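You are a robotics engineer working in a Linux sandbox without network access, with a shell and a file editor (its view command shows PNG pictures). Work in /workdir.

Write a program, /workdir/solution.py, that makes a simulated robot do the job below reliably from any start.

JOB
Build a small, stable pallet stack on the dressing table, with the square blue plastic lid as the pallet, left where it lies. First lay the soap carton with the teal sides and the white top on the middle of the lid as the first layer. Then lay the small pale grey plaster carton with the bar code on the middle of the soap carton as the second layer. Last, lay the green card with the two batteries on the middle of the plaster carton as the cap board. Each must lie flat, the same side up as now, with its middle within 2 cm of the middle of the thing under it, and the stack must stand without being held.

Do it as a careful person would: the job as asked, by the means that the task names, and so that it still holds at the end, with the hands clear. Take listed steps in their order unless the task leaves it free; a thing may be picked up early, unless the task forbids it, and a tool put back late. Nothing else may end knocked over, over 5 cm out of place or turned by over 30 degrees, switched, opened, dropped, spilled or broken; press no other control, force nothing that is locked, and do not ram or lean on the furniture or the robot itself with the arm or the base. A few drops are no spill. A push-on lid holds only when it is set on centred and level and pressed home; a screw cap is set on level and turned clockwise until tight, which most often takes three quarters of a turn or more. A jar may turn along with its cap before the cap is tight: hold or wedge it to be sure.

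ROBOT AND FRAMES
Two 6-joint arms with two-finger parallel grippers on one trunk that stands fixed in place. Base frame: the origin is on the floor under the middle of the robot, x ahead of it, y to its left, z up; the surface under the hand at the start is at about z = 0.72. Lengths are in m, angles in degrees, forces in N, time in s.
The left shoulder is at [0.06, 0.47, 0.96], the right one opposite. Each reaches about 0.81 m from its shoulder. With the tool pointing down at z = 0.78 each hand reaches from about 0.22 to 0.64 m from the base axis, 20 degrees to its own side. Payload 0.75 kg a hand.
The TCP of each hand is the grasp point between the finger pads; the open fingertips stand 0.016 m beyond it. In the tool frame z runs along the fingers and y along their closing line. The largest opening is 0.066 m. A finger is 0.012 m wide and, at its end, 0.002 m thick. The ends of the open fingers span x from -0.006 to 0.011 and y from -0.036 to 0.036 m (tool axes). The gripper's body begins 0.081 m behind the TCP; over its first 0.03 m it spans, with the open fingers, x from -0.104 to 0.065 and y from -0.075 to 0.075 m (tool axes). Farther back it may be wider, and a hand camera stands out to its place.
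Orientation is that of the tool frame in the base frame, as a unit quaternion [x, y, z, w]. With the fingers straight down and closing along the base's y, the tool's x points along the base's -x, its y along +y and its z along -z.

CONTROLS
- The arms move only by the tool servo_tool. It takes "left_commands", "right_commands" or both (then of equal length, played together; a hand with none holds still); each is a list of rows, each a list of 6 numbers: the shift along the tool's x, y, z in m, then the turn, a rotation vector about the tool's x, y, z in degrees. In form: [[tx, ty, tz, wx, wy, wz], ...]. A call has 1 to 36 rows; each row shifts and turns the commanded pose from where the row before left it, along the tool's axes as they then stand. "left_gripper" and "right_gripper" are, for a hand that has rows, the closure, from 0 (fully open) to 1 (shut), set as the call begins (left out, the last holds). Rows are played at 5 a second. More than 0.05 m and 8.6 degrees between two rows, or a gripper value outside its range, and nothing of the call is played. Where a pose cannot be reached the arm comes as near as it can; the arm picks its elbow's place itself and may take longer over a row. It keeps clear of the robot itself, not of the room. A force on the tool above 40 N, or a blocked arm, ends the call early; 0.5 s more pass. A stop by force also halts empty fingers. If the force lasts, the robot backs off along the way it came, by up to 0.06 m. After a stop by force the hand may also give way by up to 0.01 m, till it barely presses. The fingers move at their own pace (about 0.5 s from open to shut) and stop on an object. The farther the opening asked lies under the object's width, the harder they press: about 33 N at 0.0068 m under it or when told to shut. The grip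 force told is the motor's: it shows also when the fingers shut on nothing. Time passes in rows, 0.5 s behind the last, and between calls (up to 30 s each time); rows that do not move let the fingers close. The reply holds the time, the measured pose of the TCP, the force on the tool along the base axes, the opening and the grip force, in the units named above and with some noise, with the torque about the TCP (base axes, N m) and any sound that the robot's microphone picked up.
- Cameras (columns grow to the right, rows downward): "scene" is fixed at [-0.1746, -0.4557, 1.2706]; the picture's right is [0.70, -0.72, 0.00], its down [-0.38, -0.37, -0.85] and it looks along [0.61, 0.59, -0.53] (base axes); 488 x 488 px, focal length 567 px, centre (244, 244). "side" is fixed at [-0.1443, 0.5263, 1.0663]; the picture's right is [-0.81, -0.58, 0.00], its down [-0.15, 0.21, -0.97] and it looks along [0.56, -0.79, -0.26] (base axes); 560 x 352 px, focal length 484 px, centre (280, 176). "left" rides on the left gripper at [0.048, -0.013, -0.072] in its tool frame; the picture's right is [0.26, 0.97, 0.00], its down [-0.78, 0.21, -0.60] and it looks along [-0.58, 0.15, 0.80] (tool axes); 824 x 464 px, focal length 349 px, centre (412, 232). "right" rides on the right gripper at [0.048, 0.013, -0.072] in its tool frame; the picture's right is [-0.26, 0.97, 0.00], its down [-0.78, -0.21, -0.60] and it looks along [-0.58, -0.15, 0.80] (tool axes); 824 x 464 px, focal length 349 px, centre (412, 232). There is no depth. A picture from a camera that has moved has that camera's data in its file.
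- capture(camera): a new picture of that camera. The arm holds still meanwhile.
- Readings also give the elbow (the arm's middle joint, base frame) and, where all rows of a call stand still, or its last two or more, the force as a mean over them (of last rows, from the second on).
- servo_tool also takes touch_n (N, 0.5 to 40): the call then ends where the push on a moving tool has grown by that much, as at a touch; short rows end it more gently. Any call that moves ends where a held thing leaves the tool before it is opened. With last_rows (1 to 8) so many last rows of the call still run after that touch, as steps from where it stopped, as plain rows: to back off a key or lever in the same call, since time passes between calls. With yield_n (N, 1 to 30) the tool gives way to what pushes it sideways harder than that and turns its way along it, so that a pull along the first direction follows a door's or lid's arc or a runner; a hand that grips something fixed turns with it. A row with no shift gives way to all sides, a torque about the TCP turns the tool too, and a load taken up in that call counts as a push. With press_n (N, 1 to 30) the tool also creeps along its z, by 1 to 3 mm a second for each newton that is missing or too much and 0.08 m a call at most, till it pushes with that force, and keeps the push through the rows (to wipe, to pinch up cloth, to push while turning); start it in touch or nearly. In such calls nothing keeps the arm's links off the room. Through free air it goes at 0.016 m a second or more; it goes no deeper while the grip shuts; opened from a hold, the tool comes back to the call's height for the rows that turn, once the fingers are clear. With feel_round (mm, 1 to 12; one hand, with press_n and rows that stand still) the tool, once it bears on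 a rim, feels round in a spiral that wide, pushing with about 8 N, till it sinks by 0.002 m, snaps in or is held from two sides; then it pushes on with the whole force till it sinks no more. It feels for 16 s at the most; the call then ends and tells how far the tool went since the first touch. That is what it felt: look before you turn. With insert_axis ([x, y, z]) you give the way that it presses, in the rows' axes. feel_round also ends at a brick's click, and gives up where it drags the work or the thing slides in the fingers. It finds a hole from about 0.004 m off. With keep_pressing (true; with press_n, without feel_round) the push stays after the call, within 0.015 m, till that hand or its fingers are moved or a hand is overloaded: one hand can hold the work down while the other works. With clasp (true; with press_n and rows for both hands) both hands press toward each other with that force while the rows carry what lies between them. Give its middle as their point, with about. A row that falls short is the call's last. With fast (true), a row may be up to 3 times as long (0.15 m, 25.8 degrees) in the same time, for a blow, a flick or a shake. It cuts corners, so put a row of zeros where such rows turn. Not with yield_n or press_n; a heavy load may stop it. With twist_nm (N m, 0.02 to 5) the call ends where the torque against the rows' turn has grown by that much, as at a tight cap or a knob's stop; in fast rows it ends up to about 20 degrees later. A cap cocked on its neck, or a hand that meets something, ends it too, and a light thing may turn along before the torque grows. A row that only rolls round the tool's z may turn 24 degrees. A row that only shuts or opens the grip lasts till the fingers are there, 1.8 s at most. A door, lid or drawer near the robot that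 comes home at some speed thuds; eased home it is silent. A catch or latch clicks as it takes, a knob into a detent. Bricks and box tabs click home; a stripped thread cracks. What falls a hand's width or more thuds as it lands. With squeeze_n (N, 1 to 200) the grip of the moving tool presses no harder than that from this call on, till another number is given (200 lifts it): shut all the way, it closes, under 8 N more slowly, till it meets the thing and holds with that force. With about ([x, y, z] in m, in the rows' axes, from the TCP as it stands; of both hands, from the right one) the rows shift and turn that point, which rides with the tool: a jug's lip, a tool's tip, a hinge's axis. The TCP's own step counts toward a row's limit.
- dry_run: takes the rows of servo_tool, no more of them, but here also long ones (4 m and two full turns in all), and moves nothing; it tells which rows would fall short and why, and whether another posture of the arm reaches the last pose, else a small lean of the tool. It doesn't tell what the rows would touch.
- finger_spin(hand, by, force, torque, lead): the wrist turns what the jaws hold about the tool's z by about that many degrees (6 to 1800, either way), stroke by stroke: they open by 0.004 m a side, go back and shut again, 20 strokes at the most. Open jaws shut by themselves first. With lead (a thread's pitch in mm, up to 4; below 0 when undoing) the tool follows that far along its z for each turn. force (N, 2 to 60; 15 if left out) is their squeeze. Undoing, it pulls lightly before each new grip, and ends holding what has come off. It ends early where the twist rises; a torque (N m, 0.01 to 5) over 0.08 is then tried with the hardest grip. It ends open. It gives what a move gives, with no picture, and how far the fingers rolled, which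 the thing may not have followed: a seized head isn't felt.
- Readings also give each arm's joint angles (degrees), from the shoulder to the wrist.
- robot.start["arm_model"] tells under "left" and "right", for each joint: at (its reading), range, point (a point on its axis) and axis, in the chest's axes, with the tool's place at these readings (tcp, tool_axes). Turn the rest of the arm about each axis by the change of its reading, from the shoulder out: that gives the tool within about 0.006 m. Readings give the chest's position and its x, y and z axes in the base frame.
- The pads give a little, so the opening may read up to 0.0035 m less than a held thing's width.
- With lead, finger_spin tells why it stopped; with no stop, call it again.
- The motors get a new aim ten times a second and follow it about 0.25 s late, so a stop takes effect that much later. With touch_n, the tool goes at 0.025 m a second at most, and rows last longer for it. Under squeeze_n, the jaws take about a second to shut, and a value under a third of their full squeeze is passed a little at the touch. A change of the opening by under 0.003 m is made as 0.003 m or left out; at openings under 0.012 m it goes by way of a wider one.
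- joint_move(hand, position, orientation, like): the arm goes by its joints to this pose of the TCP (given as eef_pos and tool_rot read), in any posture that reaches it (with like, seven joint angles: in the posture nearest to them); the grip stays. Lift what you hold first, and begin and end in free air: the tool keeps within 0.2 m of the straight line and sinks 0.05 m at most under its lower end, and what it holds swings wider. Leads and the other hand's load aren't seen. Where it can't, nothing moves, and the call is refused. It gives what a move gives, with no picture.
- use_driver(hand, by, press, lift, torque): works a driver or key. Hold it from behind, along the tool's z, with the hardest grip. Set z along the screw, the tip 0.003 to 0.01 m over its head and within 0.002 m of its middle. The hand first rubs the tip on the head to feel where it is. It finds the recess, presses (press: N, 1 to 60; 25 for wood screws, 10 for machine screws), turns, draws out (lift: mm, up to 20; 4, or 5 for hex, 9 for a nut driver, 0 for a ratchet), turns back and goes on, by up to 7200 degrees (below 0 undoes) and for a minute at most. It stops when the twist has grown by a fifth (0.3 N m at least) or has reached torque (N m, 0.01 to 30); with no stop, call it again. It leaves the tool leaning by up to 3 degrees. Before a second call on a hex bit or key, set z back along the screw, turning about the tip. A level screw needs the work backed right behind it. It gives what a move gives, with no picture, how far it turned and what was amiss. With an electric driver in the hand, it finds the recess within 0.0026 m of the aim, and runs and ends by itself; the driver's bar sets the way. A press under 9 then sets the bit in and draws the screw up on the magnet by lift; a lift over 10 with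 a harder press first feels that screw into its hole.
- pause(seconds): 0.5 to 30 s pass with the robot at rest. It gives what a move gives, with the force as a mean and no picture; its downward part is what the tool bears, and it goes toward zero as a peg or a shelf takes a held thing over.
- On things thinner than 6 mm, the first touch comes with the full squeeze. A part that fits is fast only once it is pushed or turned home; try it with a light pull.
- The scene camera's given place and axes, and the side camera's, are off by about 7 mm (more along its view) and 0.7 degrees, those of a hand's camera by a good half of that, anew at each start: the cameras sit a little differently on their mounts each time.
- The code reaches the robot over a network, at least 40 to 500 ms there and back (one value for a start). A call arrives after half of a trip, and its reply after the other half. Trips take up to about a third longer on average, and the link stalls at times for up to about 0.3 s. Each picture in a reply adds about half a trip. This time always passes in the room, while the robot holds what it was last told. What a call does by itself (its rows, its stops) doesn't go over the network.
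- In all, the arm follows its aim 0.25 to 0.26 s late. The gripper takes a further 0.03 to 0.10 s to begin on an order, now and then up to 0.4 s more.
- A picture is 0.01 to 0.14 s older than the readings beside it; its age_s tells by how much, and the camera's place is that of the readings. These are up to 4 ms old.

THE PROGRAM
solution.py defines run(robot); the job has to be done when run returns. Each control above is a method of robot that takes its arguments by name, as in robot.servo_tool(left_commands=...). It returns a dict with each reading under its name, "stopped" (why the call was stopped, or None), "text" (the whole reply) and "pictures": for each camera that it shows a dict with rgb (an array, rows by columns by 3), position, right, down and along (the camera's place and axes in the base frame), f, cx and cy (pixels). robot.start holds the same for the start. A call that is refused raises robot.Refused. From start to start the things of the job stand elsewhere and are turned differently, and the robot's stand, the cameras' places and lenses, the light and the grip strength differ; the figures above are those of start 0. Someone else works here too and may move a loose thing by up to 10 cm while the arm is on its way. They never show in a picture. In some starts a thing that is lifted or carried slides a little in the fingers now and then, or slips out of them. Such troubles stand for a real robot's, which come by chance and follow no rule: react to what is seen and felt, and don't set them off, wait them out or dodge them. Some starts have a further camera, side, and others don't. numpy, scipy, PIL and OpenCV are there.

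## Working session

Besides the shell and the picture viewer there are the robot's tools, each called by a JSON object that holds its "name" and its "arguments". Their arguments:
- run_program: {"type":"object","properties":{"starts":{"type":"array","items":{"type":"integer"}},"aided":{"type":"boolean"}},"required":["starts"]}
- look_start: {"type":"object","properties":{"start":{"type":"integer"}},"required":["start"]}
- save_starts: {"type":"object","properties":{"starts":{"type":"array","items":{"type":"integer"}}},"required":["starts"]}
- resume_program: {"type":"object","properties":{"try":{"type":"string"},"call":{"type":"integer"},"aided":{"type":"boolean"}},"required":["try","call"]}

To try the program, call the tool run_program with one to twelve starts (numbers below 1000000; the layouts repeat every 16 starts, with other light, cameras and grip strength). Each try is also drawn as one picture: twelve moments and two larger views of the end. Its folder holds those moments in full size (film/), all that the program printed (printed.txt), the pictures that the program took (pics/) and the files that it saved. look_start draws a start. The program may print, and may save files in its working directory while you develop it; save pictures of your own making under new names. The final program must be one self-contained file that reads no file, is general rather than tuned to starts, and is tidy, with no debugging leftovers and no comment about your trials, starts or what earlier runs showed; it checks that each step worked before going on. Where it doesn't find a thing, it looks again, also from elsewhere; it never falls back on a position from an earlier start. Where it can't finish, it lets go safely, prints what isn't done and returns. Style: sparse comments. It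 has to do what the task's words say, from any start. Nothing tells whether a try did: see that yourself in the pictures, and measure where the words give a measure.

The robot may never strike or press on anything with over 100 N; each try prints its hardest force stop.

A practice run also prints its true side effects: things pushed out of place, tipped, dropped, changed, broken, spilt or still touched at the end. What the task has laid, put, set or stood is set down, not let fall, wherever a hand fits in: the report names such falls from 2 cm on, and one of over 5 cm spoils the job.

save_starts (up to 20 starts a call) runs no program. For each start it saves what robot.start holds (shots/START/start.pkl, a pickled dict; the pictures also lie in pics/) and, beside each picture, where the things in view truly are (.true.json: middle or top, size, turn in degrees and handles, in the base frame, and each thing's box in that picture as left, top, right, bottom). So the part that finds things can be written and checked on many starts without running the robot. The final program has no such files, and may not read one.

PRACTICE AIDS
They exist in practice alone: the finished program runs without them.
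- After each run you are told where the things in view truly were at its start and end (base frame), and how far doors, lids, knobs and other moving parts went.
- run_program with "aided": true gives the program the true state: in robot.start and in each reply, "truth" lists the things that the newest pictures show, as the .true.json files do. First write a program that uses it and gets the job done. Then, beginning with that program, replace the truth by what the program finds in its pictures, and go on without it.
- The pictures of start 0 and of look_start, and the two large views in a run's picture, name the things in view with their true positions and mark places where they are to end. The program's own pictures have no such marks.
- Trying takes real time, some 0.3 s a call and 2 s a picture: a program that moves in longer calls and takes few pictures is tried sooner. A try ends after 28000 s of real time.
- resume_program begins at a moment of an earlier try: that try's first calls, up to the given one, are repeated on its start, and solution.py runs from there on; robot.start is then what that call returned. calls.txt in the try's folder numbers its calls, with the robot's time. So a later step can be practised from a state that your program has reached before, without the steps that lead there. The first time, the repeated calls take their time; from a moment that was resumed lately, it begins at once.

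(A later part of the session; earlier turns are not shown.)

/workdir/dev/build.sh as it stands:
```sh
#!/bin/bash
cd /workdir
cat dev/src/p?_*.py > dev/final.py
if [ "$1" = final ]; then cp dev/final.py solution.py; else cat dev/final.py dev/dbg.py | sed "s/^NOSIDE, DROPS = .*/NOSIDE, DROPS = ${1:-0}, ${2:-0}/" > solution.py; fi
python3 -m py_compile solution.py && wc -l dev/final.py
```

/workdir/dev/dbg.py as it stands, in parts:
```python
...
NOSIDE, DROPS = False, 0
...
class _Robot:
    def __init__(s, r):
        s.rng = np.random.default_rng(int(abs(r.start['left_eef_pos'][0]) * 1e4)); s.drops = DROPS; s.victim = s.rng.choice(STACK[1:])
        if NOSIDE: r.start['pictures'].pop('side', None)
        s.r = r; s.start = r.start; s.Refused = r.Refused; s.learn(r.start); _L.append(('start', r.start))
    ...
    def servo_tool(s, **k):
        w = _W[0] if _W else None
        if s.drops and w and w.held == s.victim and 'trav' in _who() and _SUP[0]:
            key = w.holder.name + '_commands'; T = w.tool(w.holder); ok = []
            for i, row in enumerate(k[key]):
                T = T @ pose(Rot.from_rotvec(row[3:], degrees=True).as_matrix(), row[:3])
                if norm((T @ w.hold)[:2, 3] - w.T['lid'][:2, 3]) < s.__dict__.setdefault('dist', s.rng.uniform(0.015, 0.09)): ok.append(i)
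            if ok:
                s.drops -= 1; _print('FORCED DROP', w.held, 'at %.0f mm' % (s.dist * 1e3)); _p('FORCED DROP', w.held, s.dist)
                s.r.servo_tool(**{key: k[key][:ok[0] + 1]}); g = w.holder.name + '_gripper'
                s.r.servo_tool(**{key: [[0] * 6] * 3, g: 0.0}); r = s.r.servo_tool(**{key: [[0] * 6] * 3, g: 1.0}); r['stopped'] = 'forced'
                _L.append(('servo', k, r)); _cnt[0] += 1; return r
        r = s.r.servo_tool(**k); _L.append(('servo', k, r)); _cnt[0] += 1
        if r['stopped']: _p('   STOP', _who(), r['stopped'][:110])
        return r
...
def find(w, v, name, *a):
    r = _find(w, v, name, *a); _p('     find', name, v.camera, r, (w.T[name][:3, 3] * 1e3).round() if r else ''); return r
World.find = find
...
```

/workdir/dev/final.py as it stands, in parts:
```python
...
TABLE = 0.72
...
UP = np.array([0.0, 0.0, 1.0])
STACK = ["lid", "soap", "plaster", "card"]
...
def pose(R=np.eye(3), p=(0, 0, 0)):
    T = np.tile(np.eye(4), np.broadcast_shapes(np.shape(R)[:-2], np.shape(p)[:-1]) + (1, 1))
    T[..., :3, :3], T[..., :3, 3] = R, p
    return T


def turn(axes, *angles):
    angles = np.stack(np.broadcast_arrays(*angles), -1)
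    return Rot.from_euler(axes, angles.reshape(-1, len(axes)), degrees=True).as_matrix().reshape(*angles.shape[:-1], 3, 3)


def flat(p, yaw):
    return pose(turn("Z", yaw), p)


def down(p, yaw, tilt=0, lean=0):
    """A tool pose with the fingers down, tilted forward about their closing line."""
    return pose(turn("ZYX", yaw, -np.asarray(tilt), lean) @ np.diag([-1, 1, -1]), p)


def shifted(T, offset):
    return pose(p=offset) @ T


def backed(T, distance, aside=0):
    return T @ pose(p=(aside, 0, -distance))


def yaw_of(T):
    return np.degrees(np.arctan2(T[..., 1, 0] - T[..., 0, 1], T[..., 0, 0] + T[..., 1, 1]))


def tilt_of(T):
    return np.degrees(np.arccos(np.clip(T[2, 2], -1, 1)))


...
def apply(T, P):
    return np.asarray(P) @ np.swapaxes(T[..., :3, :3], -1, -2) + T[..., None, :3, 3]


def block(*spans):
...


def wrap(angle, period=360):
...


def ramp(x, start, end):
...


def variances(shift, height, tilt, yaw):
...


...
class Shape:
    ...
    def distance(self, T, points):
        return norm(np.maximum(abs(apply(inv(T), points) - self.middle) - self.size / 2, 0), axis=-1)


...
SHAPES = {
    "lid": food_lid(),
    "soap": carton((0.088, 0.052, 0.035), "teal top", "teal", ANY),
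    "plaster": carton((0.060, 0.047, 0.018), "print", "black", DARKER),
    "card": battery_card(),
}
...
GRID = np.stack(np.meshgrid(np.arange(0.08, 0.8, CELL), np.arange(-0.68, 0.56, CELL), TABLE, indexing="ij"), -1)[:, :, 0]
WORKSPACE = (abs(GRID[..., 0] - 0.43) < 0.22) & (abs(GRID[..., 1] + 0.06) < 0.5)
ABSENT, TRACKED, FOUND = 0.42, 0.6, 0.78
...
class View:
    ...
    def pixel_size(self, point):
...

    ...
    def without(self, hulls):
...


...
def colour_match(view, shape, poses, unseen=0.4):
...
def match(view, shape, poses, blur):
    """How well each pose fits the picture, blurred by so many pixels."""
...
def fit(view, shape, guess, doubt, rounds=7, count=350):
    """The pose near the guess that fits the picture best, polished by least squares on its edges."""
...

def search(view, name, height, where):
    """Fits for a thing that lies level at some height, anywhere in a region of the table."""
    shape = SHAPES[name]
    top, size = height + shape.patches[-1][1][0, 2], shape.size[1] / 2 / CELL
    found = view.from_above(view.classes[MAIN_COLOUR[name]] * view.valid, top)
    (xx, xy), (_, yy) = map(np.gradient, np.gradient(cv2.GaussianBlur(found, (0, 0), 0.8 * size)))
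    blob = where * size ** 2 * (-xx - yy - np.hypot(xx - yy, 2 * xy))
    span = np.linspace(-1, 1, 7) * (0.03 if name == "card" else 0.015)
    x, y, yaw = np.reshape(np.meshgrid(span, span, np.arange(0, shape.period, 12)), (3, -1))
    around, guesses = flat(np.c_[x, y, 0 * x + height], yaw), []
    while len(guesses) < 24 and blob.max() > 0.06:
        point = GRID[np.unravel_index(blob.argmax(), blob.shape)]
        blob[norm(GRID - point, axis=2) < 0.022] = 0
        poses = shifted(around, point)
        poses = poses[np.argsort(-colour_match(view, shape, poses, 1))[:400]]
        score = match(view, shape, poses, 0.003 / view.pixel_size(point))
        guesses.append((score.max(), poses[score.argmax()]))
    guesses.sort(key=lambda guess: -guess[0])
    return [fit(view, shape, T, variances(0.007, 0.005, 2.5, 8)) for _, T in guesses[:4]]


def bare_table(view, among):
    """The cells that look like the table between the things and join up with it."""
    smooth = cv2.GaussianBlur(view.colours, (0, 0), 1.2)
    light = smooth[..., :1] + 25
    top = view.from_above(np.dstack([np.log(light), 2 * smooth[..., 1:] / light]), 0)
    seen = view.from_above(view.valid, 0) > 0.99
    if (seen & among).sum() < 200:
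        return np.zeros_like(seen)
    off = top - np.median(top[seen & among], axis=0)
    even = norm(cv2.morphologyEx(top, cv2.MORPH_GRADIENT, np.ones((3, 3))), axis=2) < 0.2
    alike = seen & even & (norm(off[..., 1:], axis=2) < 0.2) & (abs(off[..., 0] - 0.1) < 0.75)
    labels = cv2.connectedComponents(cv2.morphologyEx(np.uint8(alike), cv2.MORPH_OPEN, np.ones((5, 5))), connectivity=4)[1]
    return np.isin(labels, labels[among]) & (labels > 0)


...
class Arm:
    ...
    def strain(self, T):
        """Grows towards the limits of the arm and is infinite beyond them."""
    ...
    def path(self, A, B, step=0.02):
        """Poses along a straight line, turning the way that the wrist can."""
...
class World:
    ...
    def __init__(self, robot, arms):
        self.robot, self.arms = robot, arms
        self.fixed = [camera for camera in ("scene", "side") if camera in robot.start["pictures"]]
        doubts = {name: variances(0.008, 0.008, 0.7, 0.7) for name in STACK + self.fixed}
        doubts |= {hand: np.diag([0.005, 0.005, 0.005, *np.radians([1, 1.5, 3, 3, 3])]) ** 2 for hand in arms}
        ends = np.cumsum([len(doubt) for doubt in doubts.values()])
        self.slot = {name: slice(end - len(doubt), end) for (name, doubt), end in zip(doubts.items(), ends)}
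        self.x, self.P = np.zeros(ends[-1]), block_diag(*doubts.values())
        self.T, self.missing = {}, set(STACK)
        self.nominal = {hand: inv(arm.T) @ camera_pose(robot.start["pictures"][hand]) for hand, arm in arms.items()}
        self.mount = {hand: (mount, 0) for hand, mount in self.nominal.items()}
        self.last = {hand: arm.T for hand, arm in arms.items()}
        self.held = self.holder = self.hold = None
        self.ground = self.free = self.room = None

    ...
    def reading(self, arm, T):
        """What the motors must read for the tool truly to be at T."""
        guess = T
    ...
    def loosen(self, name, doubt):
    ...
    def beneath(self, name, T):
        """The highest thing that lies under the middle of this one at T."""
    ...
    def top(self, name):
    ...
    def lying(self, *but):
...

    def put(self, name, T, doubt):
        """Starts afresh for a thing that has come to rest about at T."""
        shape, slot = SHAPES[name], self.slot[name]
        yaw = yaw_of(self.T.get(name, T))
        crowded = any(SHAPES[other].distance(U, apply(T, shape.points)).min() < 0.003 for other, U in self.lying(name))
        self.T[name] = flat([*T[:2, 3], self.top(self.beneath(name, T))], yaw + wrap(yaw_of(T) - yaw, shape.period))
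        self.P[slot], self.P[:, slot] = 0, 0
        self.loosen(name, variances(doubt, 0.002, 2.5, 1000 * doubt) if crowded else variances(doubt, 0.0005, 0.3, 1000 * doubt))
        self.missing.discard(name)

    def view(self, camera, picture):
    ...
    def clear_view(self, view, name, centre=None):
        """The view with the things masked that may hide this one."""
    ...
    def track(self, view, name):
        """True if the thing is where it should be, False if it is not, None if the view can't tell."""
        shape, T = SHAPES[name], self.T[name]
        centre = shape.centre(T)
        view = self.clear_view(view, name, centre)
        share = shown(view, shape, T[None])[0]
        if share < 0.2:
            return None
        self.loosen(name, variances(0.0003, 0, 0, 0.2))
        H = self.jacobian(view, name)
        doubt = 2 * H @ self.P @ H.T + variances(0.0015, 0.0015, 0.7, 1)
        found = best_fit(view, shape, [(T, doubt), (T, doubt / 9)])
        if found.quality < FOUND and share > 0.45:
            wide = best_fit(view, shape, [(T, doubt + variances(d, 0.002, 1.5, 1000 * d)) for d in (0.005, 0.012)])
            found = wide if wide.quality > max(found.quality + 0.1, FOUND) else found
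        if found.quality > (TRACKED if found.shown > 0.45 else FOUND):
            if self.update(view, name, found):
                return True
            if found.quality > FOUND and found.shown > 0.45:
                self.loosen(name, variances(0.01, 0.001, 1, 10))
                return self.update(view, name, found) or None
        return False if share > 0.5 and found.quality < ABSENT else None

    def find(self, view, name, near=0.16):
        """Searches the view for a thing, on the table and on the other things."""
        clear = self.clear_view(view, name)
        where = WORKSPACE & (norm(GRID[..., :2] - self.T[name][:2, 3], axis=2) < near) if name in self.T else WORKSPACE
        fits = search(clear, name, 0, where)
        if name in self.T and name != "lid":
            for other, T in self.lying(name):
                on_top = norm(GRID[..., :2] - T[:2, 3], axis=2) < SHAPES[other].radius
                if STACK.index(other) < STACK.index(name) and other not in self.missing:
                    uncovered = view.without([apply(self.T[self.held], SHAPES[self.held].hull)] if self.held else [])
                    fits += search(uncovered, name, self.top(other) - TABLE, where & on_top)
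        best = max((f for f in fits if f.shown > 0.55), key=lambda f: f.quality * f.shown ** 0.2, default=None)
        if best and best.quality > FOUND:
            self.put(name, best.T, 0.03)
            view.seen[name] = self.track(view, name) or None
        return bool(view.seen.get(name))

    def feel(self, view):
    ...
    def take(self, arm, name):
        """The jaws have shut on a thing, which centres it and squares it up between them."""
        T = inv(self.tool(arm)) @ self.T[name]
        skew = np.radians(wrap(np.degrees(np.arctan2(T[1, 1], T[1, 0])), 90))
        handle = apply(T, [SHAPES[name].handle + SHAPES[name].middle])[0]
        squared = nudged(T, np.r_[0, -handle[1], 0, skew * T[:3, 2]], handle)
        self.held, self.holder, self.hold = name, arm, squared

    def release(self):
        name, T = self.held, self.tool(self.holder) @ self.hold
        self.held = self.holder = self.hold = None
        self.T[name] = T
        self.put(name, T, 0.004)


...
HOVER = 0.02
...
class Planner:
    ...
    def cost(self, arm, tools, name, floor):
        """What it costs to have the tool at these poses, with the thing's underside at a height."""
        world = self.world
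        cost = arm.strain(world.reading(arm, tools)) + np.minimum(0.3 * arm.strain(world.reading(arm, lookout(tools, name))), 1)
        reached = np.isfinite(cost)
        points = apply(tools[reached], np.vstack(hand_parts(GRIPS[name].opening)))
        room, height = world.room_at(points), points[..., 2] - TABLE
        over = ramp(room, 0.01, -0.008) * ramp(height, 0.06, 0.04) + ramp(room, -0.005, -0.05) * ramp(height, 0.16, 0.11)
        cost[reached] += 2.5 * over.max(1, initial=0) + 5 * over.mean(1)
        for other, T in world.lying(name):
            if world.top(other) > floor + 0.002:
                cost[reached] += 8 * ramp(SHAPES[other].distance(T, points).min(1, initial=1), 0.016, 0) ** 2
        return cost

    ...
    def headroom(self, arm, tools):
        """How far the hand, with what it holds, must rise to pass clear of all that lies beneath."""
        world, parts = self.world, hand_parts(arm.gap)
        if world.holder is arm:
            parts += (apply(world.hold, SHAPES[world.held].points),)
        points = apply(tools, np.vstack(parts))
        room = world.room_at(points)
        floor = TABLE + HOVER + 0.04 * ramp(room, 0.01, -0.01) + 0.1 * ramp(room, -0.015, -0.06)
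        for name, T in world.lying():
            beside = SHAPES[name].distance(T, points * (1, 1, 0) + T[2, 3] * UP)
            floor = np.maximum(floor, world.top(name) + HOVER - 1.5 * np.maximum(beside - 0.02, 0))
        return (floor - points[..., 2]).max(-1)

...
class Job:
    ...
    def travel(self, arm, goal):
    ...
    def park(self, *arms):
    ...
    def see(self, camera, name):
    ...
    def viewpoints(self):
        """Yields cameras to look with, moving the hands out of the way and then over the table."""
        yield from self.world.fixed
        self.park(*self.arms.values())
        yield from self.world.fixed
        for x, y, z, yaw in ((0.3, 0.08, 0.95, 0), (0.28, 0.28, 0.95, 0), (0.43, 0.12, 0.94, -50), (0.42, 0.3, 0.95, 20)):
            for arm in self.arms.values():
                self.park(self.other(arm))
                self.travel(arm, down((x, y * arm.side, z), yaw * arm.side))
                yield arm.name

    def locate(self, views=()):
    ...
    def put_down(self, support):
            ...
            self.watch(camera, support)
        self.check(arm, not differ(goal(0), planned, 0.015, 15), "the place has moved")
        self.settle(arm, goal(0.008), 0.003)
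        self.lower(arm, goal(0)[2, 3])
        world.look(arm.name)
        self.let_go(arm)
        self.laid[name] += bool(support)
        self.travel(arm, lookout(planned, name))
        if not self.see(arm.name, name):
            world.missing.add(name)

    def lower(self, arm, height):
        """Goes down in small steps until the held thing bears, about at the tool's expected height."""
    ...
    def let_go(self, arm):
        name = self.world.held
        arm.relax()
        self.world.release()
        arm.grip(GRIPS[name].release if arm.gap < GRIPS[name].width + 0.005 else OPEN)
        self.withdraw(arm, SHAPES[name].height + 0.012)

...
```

```bash
cd /workdir; cat > dev/ed.py <<'EOF'
import glob
def sub(*a):
    a,b=a[-2:]
    hits=[p for p in glob.glob('/workdir/dev/src/p*.py') if a in open(p).read()]
    assert len(hits)==1,(a,hits); s=open(hits[0]).read(); assert s.count(a)==1,(a,s.count(a)); open(hits[0],'w').write(s.replace(a,b))
EOF
python3 - <<'EOF'
import sys; sys.path.insert(0,'dev')
from ed import sub
sub('''        return norm(np.maximum(abs(apply(inv(T), points) - self.middle) - self.size / 2, 0), axis=-1)
''','''        beyond = abs(apply(inv(T), points) - self.middle) - self.size / 2
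        return norm(np.maximum(beyond, 0), axis=-1) + np.minimum(beyond.max(-1), 0)
''')
sub('''def search(view, name, height, where):
''','''def clearest(fits, least):
    return max((f for f in fits if f.shown > 0.55 and f.quality > least), key=lambda f: f.quality * f.shown ** 0.2, default=None)


def ranked(view, shape, poses, count):
    """The poses whose colours suit the picture, with their matches, the best first."""
    poses = poses[np.argsort(-colour_match(view, shape, poses, 1))[:count]]
    score = match(view, shape, poses, 0.003 / view.pixel_size(poses[0, :3, 3]))
    return [(score[i], poses[i]) for i in np.argsort(-score)]


def search(view, name, height, where):
''')
sub('''        poses = shifted(around, point)
        poses = poses[np.argsort(-colour_match(view, shape, poses, 1))[:400]]
        score = match(view, shape, poses, 0.003 / view.pixel_size(point))
        guesses.append((score.max(), poses[score.argmax()]))
''','''        guesses.append(ranked(view, shape, shifted(around, point), 400)[0])
''')
sub('''def bare_table(view, among):
''','''def search_leaning(view, name, near, others, count=80000):
    """Fits for a thing that has fallen near a point and leans on one of the others."""
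    shape, random = SHAPES[name], np.random.default_rng(0)
    x, y, foot, way, tilt, yaw = random.uniform((-0.08, -0.08, 0, -60, 10, 0), (0.08, 0.08, 0.009, 60, 75, 360), (count, 6)).T
    places = np.c_[x, y, 0 * x] + near
    away = places[:, None, :2] - [T[:2, 3] for _, T in others]
    x, y = away[range(count), norm(away, axis=2).argmin(1)].T
    poses = pose(turn("ZYZ", np.degrees(np.arctan2(y, x)) + way, tilt, yaw), places)
    poses[:, 2, 3] += TABLE + foot - apply(poses, shape.hull)[..., 2].min(1)
    underside = apply(poses, block((-0.5, 0.5, 6), (-0.5, 0.5, 5), (0, 0, 1)) * shape.size)
    gap = np.min([SHAPES[other].distance(T, underside) for other, T in others], axis=0)
    poses = poses[(gap.min(1) > -0.005) & ((gap < 0.005) & (underside[..., 2] > poses[:, 2, 3:])).any(1)]
    guesses = ranked(view, shape, poses[:30000], 2000)[:6] if len(poses) else []
    return [fit(view, shape, T, variances(0.006, 0.005, 8, 8)) for _, T in guesses]


def bare_table(view, among):
''')
sub('''    def put(self, name, T, doubt):
        """Starts afresh for a thing that has come to rest about at T."""
        shape, slot = SHAPES[name], self.slot[name]
        yaw = yaw_of(self.T.get(name, T))
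        crowded = any(SHAPES[other].distance(U, apply(T, shape.points)).min() < 0.003 for other, U in self.lying(name))
        self.T[name] = flat([*T[:2, 3], self.top(self.beneath(name, T))], yaw + wrap(yaw_of(T) - yaw, shape.period))
        self.P[slot], self.P[:, slot] = 0, 0
        self.loosen(name, variances(doubt, 0.002, 2.5, 1000 * doubt) if crowded else variances(doubt, 0.0005, 0.3, 1000 * doubt))
        self.missing.discard(name)
''','''    def put(self, name, T, doubt, leaning=False):
        """Starts afresh for a thing that has come to rest about at T."""
        shape, slot = SHAPES[name], self.slot[name]
        T = T @ pose(turn("Z", shape.period * np.round((yaw_of(self.T.get(name, T)) - yaw_of(T)) / shape.period)))
        crowded = any(SHAPES[other].distance(U, apply(T, shape.points)).min() < 0.003 for other, U in self.lying(name))
        height, tilt = (0.005, 6) if leaning else (0.002, 2.5) if crowded else (0.0005, 0.3)
        self.T[name] = T if leaning else flat([*T[:2, 3], self.top(self.beneath(name, T))], yaw_of(T))
        self.P[slot], self.P[:, slot] = 0, 0
        self.loosen(name, variances(doubt, height, tilt, 1000 * doubt))
        self.missing.discard(name)
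''')
sub('''        if found.quality > (TRACKED if found.shown > 0.45 else FOUND):
''','''        if found.quality > (TRACKED if found.shown > 0.45 and name not in self.missing else FOUND):
''')
sub('''        """Searches the view for a thing, on the table and on the other things."""
        clear = self.clear_view(view, name)
        where = WORKSPACE & (norm(GRID[..., :2] - self.T[name][:2, 3], axis=2) < near) if name in self.T else WORKSPACE
        fits = search(clear, name, 0, where)
        if name in self.T and name != "lid":
            for other, T in self.lying(name):
                on_top = norm(GRID[..., :2] - T[:2, 3], axis=2) < SHAPES[other].radius
                if STACK.index(other) < STACK.index(name) and other not in self.missing:
                    uncovered = view.without([apply(self.T[self.held], SHAPES[self.held].hull)] if self.held else [])
                    fits += search(uncovered, name, self.top(other) - TABLE, where & on_top)
        best = max((f for f in fits if f.shown > 0.55), key=lambda f: f.quality * f.shown ** 0.2, default=None)
        if best and best.quality > FOUND:
            self.put(name, best.T, 0.03)
            view.seen[name] = self.track(view, name) or None
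        return bool(view.seen.get(name))
''','''        """Searches the view for a thing: on the table, on the other things and, if it fell, leaning on them."""
        last, others = self.T.get(name), [(other, T) for other, T in self.lying(name) if other not in self.missing]
        where = WORKSPACE if last is None else WORKSPACE & (norm(GRID[..., :2] - last[:2, 3], axis=2) < near)
        fits = search(self.clear_view(view, name), name, 0, where)
        uncovered = view.without([apply(self.T[self.held], SHAPES[self.held].hull)] if self.held else [])
        for other, T in others:
            if last is not None and STACK.index(other) < STACK.index(name):
                on_top = norm(GRID[..., :2] - T[:2, 3], axis=2) < SHAPES[other].radius
                fits += search(uncovered, name, self.top(other) - TABLE, where & on_top)
        best = clearest(fits, FOUND)
        if name in self.fallen and others and not (best and best.quality > 0.95):
            best = clearest(search_leaning(uncovered, name, last[:3, 3], others), best.quality + 0.05 if best else 0.68) or best
        if best:
            self.put(name, best.T, 0.03, leaning=name in self.fallen and tilt_of(best.T) > 8)
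            view.seen[name] = self.track(view, name) or None
        return bool(view.seen.get(name))
''')
sub('''        self.T, self.missing = {}, set(STACK)
''','''        self.T, self.missing, self.fallen = {}, set(STACK), set()
''')
sub('''        self.held, self.holder, self.hold = name, arm, squared
''','''        self.held, self.holder, self.hold = name, arm, squared
        self.fallen.discard(name)
''')
sub('''    def release(self):
''','''    def lose(self, name):
        self.missing.add(name)
        self.fallen.add(name)

    def release(self):
''')
sub('''        cost[reached] += 2.5 * over.max(1, initial=0) + 5 * over.mean(1)
''','''        cost[reached] += 2.5 * over.max(1, initial=0) + 5 * over.mean(1) + 15 * ramp(height.min(1, initial=1), 0, -0.004)
''')
sub('''            floor = np.maximum(floor, world.top(name) + HOVER - 1.5 * np.maximum(beside - 0.02, 0))
''','''            floor = np.maximum(floor, apply(T, SHAPES[name].hull)[:, 2].max() + HOVER - 1.5 * np.maximum(beside - 0.02, 0))
''')
sub('''        """Yields cameras to look with, moving the hands out of the way and then over the table."""
        yield from self.world.fixed
        self.park(*self.arms.values())
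        yield from self.world.fixed
        for x, y, z, yaw in ((0.3, 0.08, 0.95, 0), (0.28, 0.28, 0.95, 0), (0.43, 0.12, 0.94, -50), (0.42, 0.3, 0.95, 20)):
            for arm in self.arms.values():
                self.park(self.other(arm))
                self.travel(arm, down((x, y * arm.side, z), yaw * arm.side))
                yield arm.name
''','''        """Yields cameras to look with; the hands move out of the way, round where things were, and over the table."""
        world, arms = self.world, self.arms.values()
        yield from world.fixed
        self.park(*arms)
        yield from world.fixed
        tour = [(arm, backed(down([*T[:2, 3], TABLE + 0.05], yaw * arm.side), 0.1, 0.04))
                for name, T in world.lying() if name in world.missing for yaw in (-70, 20, -140) for arm in arms]
        tour += [(arm, down((x, y * arm.side, 0.95), yaw * arm.side))
                 for x, y, yaw in ((0.3, 0.08, 0), (0.28, 0.28, 0), (0.43, 0.12, -50), (0.42, 0.3, 20)) for arm in arms]
        for arm, tool in tour:
            tool = shifted(tool, max(self.planner.headroom(arm, tool), 0) * UP)
            if np.isfinite(arm.strain(world.reading(arm, tool))):
                self.park(self.other(arm))
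                self.travel(arm, tool)
                yield arm.name
''')
sub('''        if not self.see(arm.name, name):
            world.missing.add(name)

''','''        if not self.see(arm.name, name):
            world.lose(name)

''')
sub('''            world.release()
            world.missing.add(lost)
''','''            world.release()
            world.lose(lost)
''')
s=open('dev/dbg.py').read()
s=s.replace("s.victim = s.rng.choice(STACK[1:])","s.victim = s.rng.choice(STACK[2:] if DROPS == 2 else STACK[1:]); s.drops = min(DROPS, 1)")
s=s.replace("s.rng.uniform(0.015, 0.09))","s.rng.uniform(0.03, 0.06) if DROPS == 2 else s.rng.uniform(0.015, 0.09))")
s=s.replace("(w.T[name][:3, 3] * 1e3).round() if r else '')","(w.T[name][:3, 3] * 1e3).round() if r else '', 'tilt %.0f' % tilt_of(w.T[name]) if r else '')")
open('dev/dbg.py','w').write(s)
EOF
dev/build.sh 1 1
```

```text
1306 dev/final.py
```

{"name": "run_program", "arguments": {"starts": [118,121], "aided": true}}

```text
start 118: the program ran to its end; ended at 326 s after 178 calls; force stops 0; side effects: none; picture: runs/012_start118/film.png
truly, at the start (base frame, m): soap box middle [0.425, 0.165, 0.737], turned -90.0 degrees; food box lid middle [0.396, -0.133, 0.724], turned -125.0 degrees; plaster box middle [0.505, 0.06, 0.729], turned 69.0 degrees; battery pack middle [0.374, -0.272, 0.728], turned 0.0 degrees; toner cap middle [0.588, -0.166, 0.844], turned -40.0 degrees; coral lip tint cap middle [0.6, -0.087, 0.804], turned -78.0 degrees; toner bottle middle [0.588, -0.166, 0.79], turned -40.0 degrees; sun cream tube middle [0.612, -0.131, 0.779], turned 105.0 degrees; powder brush middle [0.573, 0.083, 0.732], turned -32.0 degrees; coral lip tint middle [0.6, -0.087,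 0.758], turned -78.0 degrees; eye cream jar lid middle [0.606, -0.213, 0.762], turned -90.0 degrees; violet perfume cap middle [0.64, -0.163, 0.788], turned -40.0 degrees; serum cap middle [0.657, -0.093, 0.81], turned -160.0 degrees; eye cream jar middle [0.606, -0.213, 0.745], turned -90.0 degrees; baby oil cap middle [0.674, -0.217, 0.837], turned -82.0 degrees; sun cream tube cap middle [0.612, -0.131, 0.733], turned 105.0 degrees
truly, at the end (base frame, m): soap box middle [0.401, -0.128, 0.746], turned -172.0 degrees; food box lid middle [0.398, -0.13, 0.724], turned -125.0 degrees; plaster box middle [0.404, -0.129, 0.773], turned 8.0 degrees; battery pack middle [0.401, -0.135, 0.79], turned 8.0 degrees; cotton pad box middle [0.493, -0.599, 0.775], turned -90.0 degrees; toner cap middle [0.588, -0.166, 0.844], turned -40.0 degrees; cloudy pouch middle [0.6, -0.425, 0.726]; toner bottle middle [0.588, -0.166, 0.79], turned -40.0 degrees; eye cream jar lid middle [0.606, -0.213, 0.762], turned -90.0 degrees; powder compact lid middle [0.614, -0.287, 0.739], turned to -0.0 degrees (shut 0.0, open 110.0); powder compact middle [0.614, -0.287, 0.729], turned -90.0 degrees; eye cream jar middle [0.606, -0.213, 0.745], turned -90.0 degrees; emery board middle [0.632, -0.339, 0.725], turned 0.0 degrees; face wash tube middle [0.312, -0.72, 0.782], turned 140.0 degrees; baby oil cap middle [0.674, -0.217, 0.837], turned -82.0 degrees; plastic basket middle [0.36, -0.717, 0.774], turned -103.0 degrees
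truly, parts that move: television power button slides from 0 (shut) to 2 (open) mm: -0 at the start, -0 to -0 on the way, -0 at the end; powder compact lid turns from 0 (shut) to 110 (open) degrees: -0 at the start, -0 to -0 on the way, -0 at the end; hair dryer switch slides from 0 (shut) to 14 (open) mm: -0 at the start, -0 to -0 on the way, -0 at the end
FORCED DROP plaster at 48 mm
Setback: the plaster slipped out.
Setback: the hand did not get there.
Done: the soap, the plaster and the card are stacked on the lid.
calls 176 real 298s

start 121: the program ran to its end; ended at 373 s after 185 calls; force stops 0; side effects: none; picture: runs/012_start121/film.png
truly, at the start (base frame, m): soap box middle [0.385, 0.179, 0.737], turned -90.0 degrees; food box lid middle [0.414, -0.099, 0.724], turned 30.0 degrees; plaster box middle [0.488, 0.068, 0.729], turned 140.0 degrees; battery pack middle [0.408, -0.252, 0.728], turned 0.0 degrees; toner cap middle [0.638, -0.116, 0.844], turned -40.0 degrees; toner bottle middle [0.638, -0.116, 0.79], turned -40.0 degrees; coral lip tint cap middle [0.65, -0.037, 0.804], turned -78.0 degrees; eye cream jar lid middle [0.656, -0.163, 0.762], turned -90.0 degrees; powder brush middle [0.623, 0.133, 0.732], turned -32.0 degrees; sun cream tube middle [0.662, -0.081, 0.779], turned 105.0 degrees; eye cream jar middle [0.656, -0.163, 0.745], turned -90.0 degrees; coral lip tint middle [0.65, -0.037, 0.758], turned -78.0 degrees; violet perfume cap middle [0.69, -0.113, 0.788], turned -40.0 degrees; baby oil cap middle [0.724, -0.167, 0.837], turned -82.0 degrees; sun cream tube cap middle [0.662, -0.081, 0.733], turned 105.0 degrees; serum cap middle [0.707, -0.043, 0.81], turned -160.0 degrees
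truly, at the end (base frame, m): soap box middle [0.415, -0.099, 0.746], turned -106.0 degrees; food box lid middle [0.415, -0.099, 0.724], turned 30.0 degrees; plaster box middle [0.41, -0.108, 0.773], turned 44.0 degrees; battery pack middle [0.405, -0.114, 0.79], turned 44.0 degrees; lip tint cap middle [0.383, -0.579, 0.803], turned -65.0 degrees; lid middle [0.36, -0.629, 0.79], turned -50.0 degrees; cotton pad box middle [0.542, -0.549, 0.775], turned -90.0 degrees; plastic basket middle [0.41, -0.667, 0.774], turned -103.0 degrees; day cream tube middle [0.356, -0.703, 0.78], turned 161.0 degrees; face mask box middle [0.431, -0.679, 0.74], turned -103.0 degrees; body scrub tube middle [0.388, -0.73, 0.782], turned -171.0 degrees; cloudy pouch middle [0.65, -0.375, 0.726]; toner cap middle [0.638, -0.116, 0.844], turned -40.0 degrees
truly, parts that move: television power button slides from 0 (shut) to 2 (open) mm: -0 at the start, -0 to -0 on the way, -0 at the end; top chest drawer slides from 0 (shut) to 328 (open) mm: 0 at the start, 0 to 0 on the way, 0 at the end; hair dryer switch slides from 0 (shut) to 14 (open) mm: -0 at the start, -0 to -0 on the way, -0 at the end; middle chest drawer slides from 0 (shut) to 328 (open) mm: 0 at the start, 0 to 0 on the way, 0 at the end; face mist bottle button slides from 0 (shut) to 5 (open) mm: -0 at the start, -0 to -0 on the way, -0 at the end; powder compact lid turns from 0 (shut) to 110 (open) degrees: -0 at the start, -0 to -0 on the way, -0 at the end
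Setback: the place has moved.
FORCED DROP plaster at 46 mm
Setback: the plaster slipped out.
Setback: the card slipped out.
Done: the soap, the plaster and the card are stacked on the lid.
calls 183 real 334s
```

```bash
cd /workdir; for s in 118 121; do echo == $s; grep -A200 'FORCED DROP' runs/012_start$s/notes.txt | cut -c1-170 | head -$([ $s = 118 ] && echo 42 || echo 100) | grep -v -E 'mv .*(trav|lowe|let_)'; done
```

```text
== 118
FORCED DROP plaster 0.04753471230185176
!! Setback: the plaster slipped out.
        101 mv reco               n5 err [ 2.5  0.  13.5] F9 gap 0.0
        103 mv reco               n1 err [0.1 0.2 0.4] F8 gap 66.0
104 reco           ri |-0.71/0.2 |+1.03/0.6   0 -0 -1 |+1.03/0.2  -1 -1 -0 |+1.18/0.3   0  0 -1
PICK plaster -> soap right [90.  0.  0.] cost 1.3 1.1s
106 pick8          ri |- |+1.01/0.5   0 -0 -1 |+1.04/0.6  -0 -0 -1 |-   0  0 -1
        107 mv pick11.clos4.sett  n7 err [ 1.1 -0.5  6.4] F20 gap 66.0
        108 mv pick11.clos4.sett  n1 err [1.2 0.5 4.6] F20 gap 66.0
        109 mv pick11.clos4.sett  n1 err [0.7 2.  3.3] F22 gap 66.0
        110 mv pick11.clos4.sett  n1 err [-2.5 -0.6  0. ] F8 gap 66.0
111 pick11.clos5   ri |- |+0.91/0.3   0 -1 -1 |+0.98/0.6  -0 -0 -1 |-   0  0 -1
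        112 mv pick11.clos4.sett  n1 err [1.5 0.7 1.6] F17 gap 66.0
113 pick11.clos5   ri |- |+0.97/0.3   0 -1 -1 |+0.94/0.6  -0 -0 -1 |-   0  0 -1
        114 mv pick12.clos4.sett  n3 err [ 4.2  2.1 14.7] F20 gap 66.0
!! Setback: the hand did not get there.
        115 mv reco               n9 err [-0.1  2.2  5.7] F8 gap 66.0
116 reco           ri |- |-   1  0 -1 |+1.02/0.8   1  0 -1 |-   2  2 -1
PICK plaster -> soap right [90.  0.  0.] cost 1.1 1.1s
118 pick8          ri |- |+1.01/0.5   1  0 -1 |+1.04/0.6   1  0 -1 |-   2  2 -1
        119 mv pick11.clos4.sett  n6 err [1.5 1.9 0.1] F20 gap 66.0
120 pick11.clos5   ri |- |+0.88/0.3   1  0 -1 |+0.91/0.6   1  0 -1 |-   2  2 -1
        121 mv pick12.clos4.sett  n3 err [0.7 1.5 0.5] F11 gap 66.0
122 pick12.clos5   ri |- |+0.92/0.3   1  0 -1 |+0.79/0.4   1  0 -1 |-   2  2 -1
        124 mv pick16             n3 err [ 0.1 -1.5 -1.6] F10 gap 59.2
125 put_3          ri |- |-   1  0 -1 |H+0.82/0.8  -2  1 -3 |-   2  2 -1 hold [ 2.   0.3 13.2] 5
PLACE soap 0 
127 put_13         ri |- |+1.02/0.6   2  1 -1 |H+0.87/0.9   0  1 -2 |+1.28/0.3   2  2 -1 hold [ 3.5 -0.2 10.7] 0
        129 mv put_17.sett        n1 err [ 0.5 -1.   0.9] F16 gap 59.2
130 put_20         ri |- |+0.66/0.5   2  1 -1 |H+0.84/0.8   0  1 -1 |-   2  2 -1 hold [ 3.5 -0.5 16.7] 1
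131 put_20         sc |+0.93/0.5 |+0.92/0.7   3  0 -1 |H-   1  0 -1 |+1.02/1.0   2  1 -1 hold [ 3.5 -0.5 16.7] 1
        132 mv put_22.sett        n1 err [ 1.4 -0.2  1.5] F18 gap 59.2
137 put_24         ri |- |+0.91/0.4   3  0 -1 |H+0.87/0.8   1 -0 -1 |-   2  1 -1 hold [ 3.4 -0.5 16.7] 1
== 121
FORCED DROP plaster 0.045944526883599984
!! Setback: the plaster slipped out.
        101 mv reco               n5 err [ 0.7  0.  -3.5] F9 gap 0.0
        103 mv reco               n1 err [0.1 0.1 0.4] F11 gap 65.9
104 reco           ri |-0.46/0.3 |+0.76/0.6   1  0 -0 |-0.58/0.3   7  1-15 |-   1  2 -1
     find plaster right False  
105 loca           sc |-0.47/0.5 |+0.78/0.7   1  0 -0 |-0.51/0.6   7  1-15 |+1.14/0.3   1  1 -1
     find plaster scene True [383. -77. 739.] tilt 47
PICK plaster -> soap right [ 90. -20.   0.] cost 1.8 1.1s
108 pick8          ri |+0.99/0.3 |+1.00/0.4   1  0 -1 |+0.97/0.8   1  0 -2 |-   1  1 -1
        109 mv pick11.clos4.sett  n5 err [-0.7 -1.4 -4.2] F8 gap 65.9
        110 mv pick11.clos4.sett  n1 err [-0.9 -0.8 -3.4] F18 gap 65.9
        111 mv pick11.clos4.sett  n1 err [-1.6 -0.4 -1.7] F18 gap 65.9
112 pick11.clos5   ri |- |+0.91/0.2   1  0 -1 |+0.87/1.0   1  0 -1 |-   1  1 -1
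        113 mv pick12.clos4.sett  n3 err [1.  3.  0.4] F15 gap 65.9
        114 mv pick12.clos4.sett  n1 err [1.3 1.5 1.5] F21 gap 65.9
115 pick12.clos5   ri |- |+0.86/0.2   1  0 -1 |+0.87/0.9   1  0 -2 |-   1  1 -1
        117 mv pick16             n3 err [-0.9 -1.2 -0.1] F21 gap 58.8
118 put_3          ri |- |+0.86/0.3   1  0 -1 |H+0.88/0.8   2  1 -2 |-   1  1 -1 hold [ 2.1 -0.2 14.9] -20
PLACE soap 330 
121 put_13         ri |- |+0.98/0.5   1  0 -1 |H+0.84/0.9   2  1 -2 |+1.24/0.5   1  0 -1 hold [ 2.  -0.4 15.1] -20
        123 mv put_17.sett        n1 err [1.1 1.4 0.2] F8 gap 58.8
124 put_20         ri |- |-0.62/0.4   1  0 -1 |H+0.89/0.9   1  4 -2 |-   1  0 -1 hold [ 1.9 -0.5 15.3] -20
125 put_20         sc |+1.02/0.4 |+0.77/0.7   0  1 -1 |H-   2  5 -2 |+1.16/0.7   1  1 -1 hold [ 1.9 -0.5 15.3] -20
        126 mv put_22.sett        n2 err [2.  2.  3.3] F9 gap 58.8
        127 mv put_22.sett        n1 err [-3.4 -1.3 -1.9] F6 gap 58.8
        128 mv put_22.sett        n1 err [-1.3 -1.5 -1.1] F9 gap 58.8
132 put_24         ri |- |-0.69/0.4   0  1 -1 |H+0.87/0.9   1  4 -2 |-   1  1 -1 hold [ 1.9 -0.4 14.8] -19
137 put_28         ri |+1.02/0.3 |+0.92/0.7   0 -0 -1 |+1.03/1.0   0  1 -2 |-   1  1 -1
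PICK card -> plaster right [0. 0. 0.] cost 0.0 0.6s
141 pick8          ri |- |-0.00/0.2   0 -0 -1 |-   0  1 -2 |+1.33/1.0   1  1 -1
        142 mv pick11.clos4.sett  n7 err [0.  1.3 1.1] F17 gap 48.1
143 pick11.clos5   ri |- |-   0 -0 -1 |-   0  1 -2 |+1.23/0.6   1  1 -1
        144 mv pick12.clos4.sett  n3 err [-0.3  0.5 -0.1] F7 gap 48.1
145 pick12.clos5   ri |- |-   0 -0 -1 |-   0  1 -2 |+1.31/0.5   1  1 -1
        147 mv pick16             n3 err [-0.2 -0.8 -2.6] F17 gap 35.5
148 put_3          ri |- |-   0 -0 -1 |-   0  1 -2 |H+1.30/0.4   0  0 -1 hold [21.1 -3.1 10.4] 1
PLACE plaster 0 
   STOP put_12.trav stopped in row 18 (right hand): the held thing left the tool; the commanded pose is now the measured one
!! Setback: the card slipped out.
        150 mv reco               n5 err [0.5 0.6 3.8] F10 gap 0.0
        152 mv reco               n1 err [0.2 0.1 0.3] F10 gap 65.9
153 reco           ri |+0.93/0.2 |+0.93/0.4   0 -1 -1 |+1.03/0.4   1  0 -2 |+1.22/0.6   1 -0 -1
PICK card -> plaster right [0. 0. 7.] cost 0.3 0.6s
156 pick8          ri |+0.90/0.3 |+0.79/0.2   1 -1 -1 |+0.94/0.4   1  0 -2 |+1.19/1.0   1 -1 -1
        157 mv pick11.clos4.sett  n7 err [2.1 0.7 2.5] F18 gap 48.1
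        158 mv pick11.clos4.sett  n1 err [1.3 1.7 1.2] F5 gap 48.1
159 pick11.clos5   ri |- |-   1 -1 -1 |-   1  0 -2 |+1.13/0.6   1 -1 -1
        160 mv pick12.clos4.sett  n3 err [-0.8  0.1  0.7] F17 gap 48.1
161 pick12.clos5   ri |- |-   1 -1 -1 |-   1  0 -2 |+1.26/0.6   1 -1 -1
        163 mv pick16             n3 err [ 0.  -0.5 -2.1] F21 gap 36.3
164 put_3          ri |- |-   1 -1 -1 |-   1  0 -2 |H+1.32/0.4   2 -1 -1 hold [23.2 -3.4 14.6] -0
PLACE plaster 0 
166 put_13         ri |- |+0.79/0.3   1 -1 -1 |+1.00/0.4   1  0 -2 |H+1.24/0.4   2 -1 -1 hold [23.1 -3.5 14.7] -0
        168 mv put_17.sett        n1 err [1.4 0.7 0. ] F22 gap 36.3
169 put_20         ri |- |-   1 -1 -1 |-   1  0 -2 |H+1.21/0.4   2 -0 -1 hold [23.2 -3.6 14.7] -0
170 put_20         sc |+0.96/0.4 |+0.79/0.5   0 -0 -1 |+0.84/0.4   1  0 -2 |H-   2  0 -1 hold [23.2 -3.6 14.7] -0
        171 mv put_22.sett        n2 err [-0.5 -1.4  0.2] F8 gap 36.3
175 put_24         ri |- |-   0 -0 -1 |-   0  0 -2 |H+1.15/0.4   1 -0 -1 hold [23.2 -3.6 14.7] -0
180 put_28         ri |+1.10/0.4 |-0.70/0.3   0 -0 -1 |-   0  0 -2 |+1.17/1.0   1 -1 -1
183                sc |+0.98/0.4 |+0.74/0.5   0 -0 -1 |-  -0  1 -2 |+1.03/1.0   1 -0 -1
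!! Done: the soap, the plaster and the card are stacked on the lid.
```

```bash
cd /workdir; dev/build.sh 1 2
```

```text
1306 dev/final.py
```

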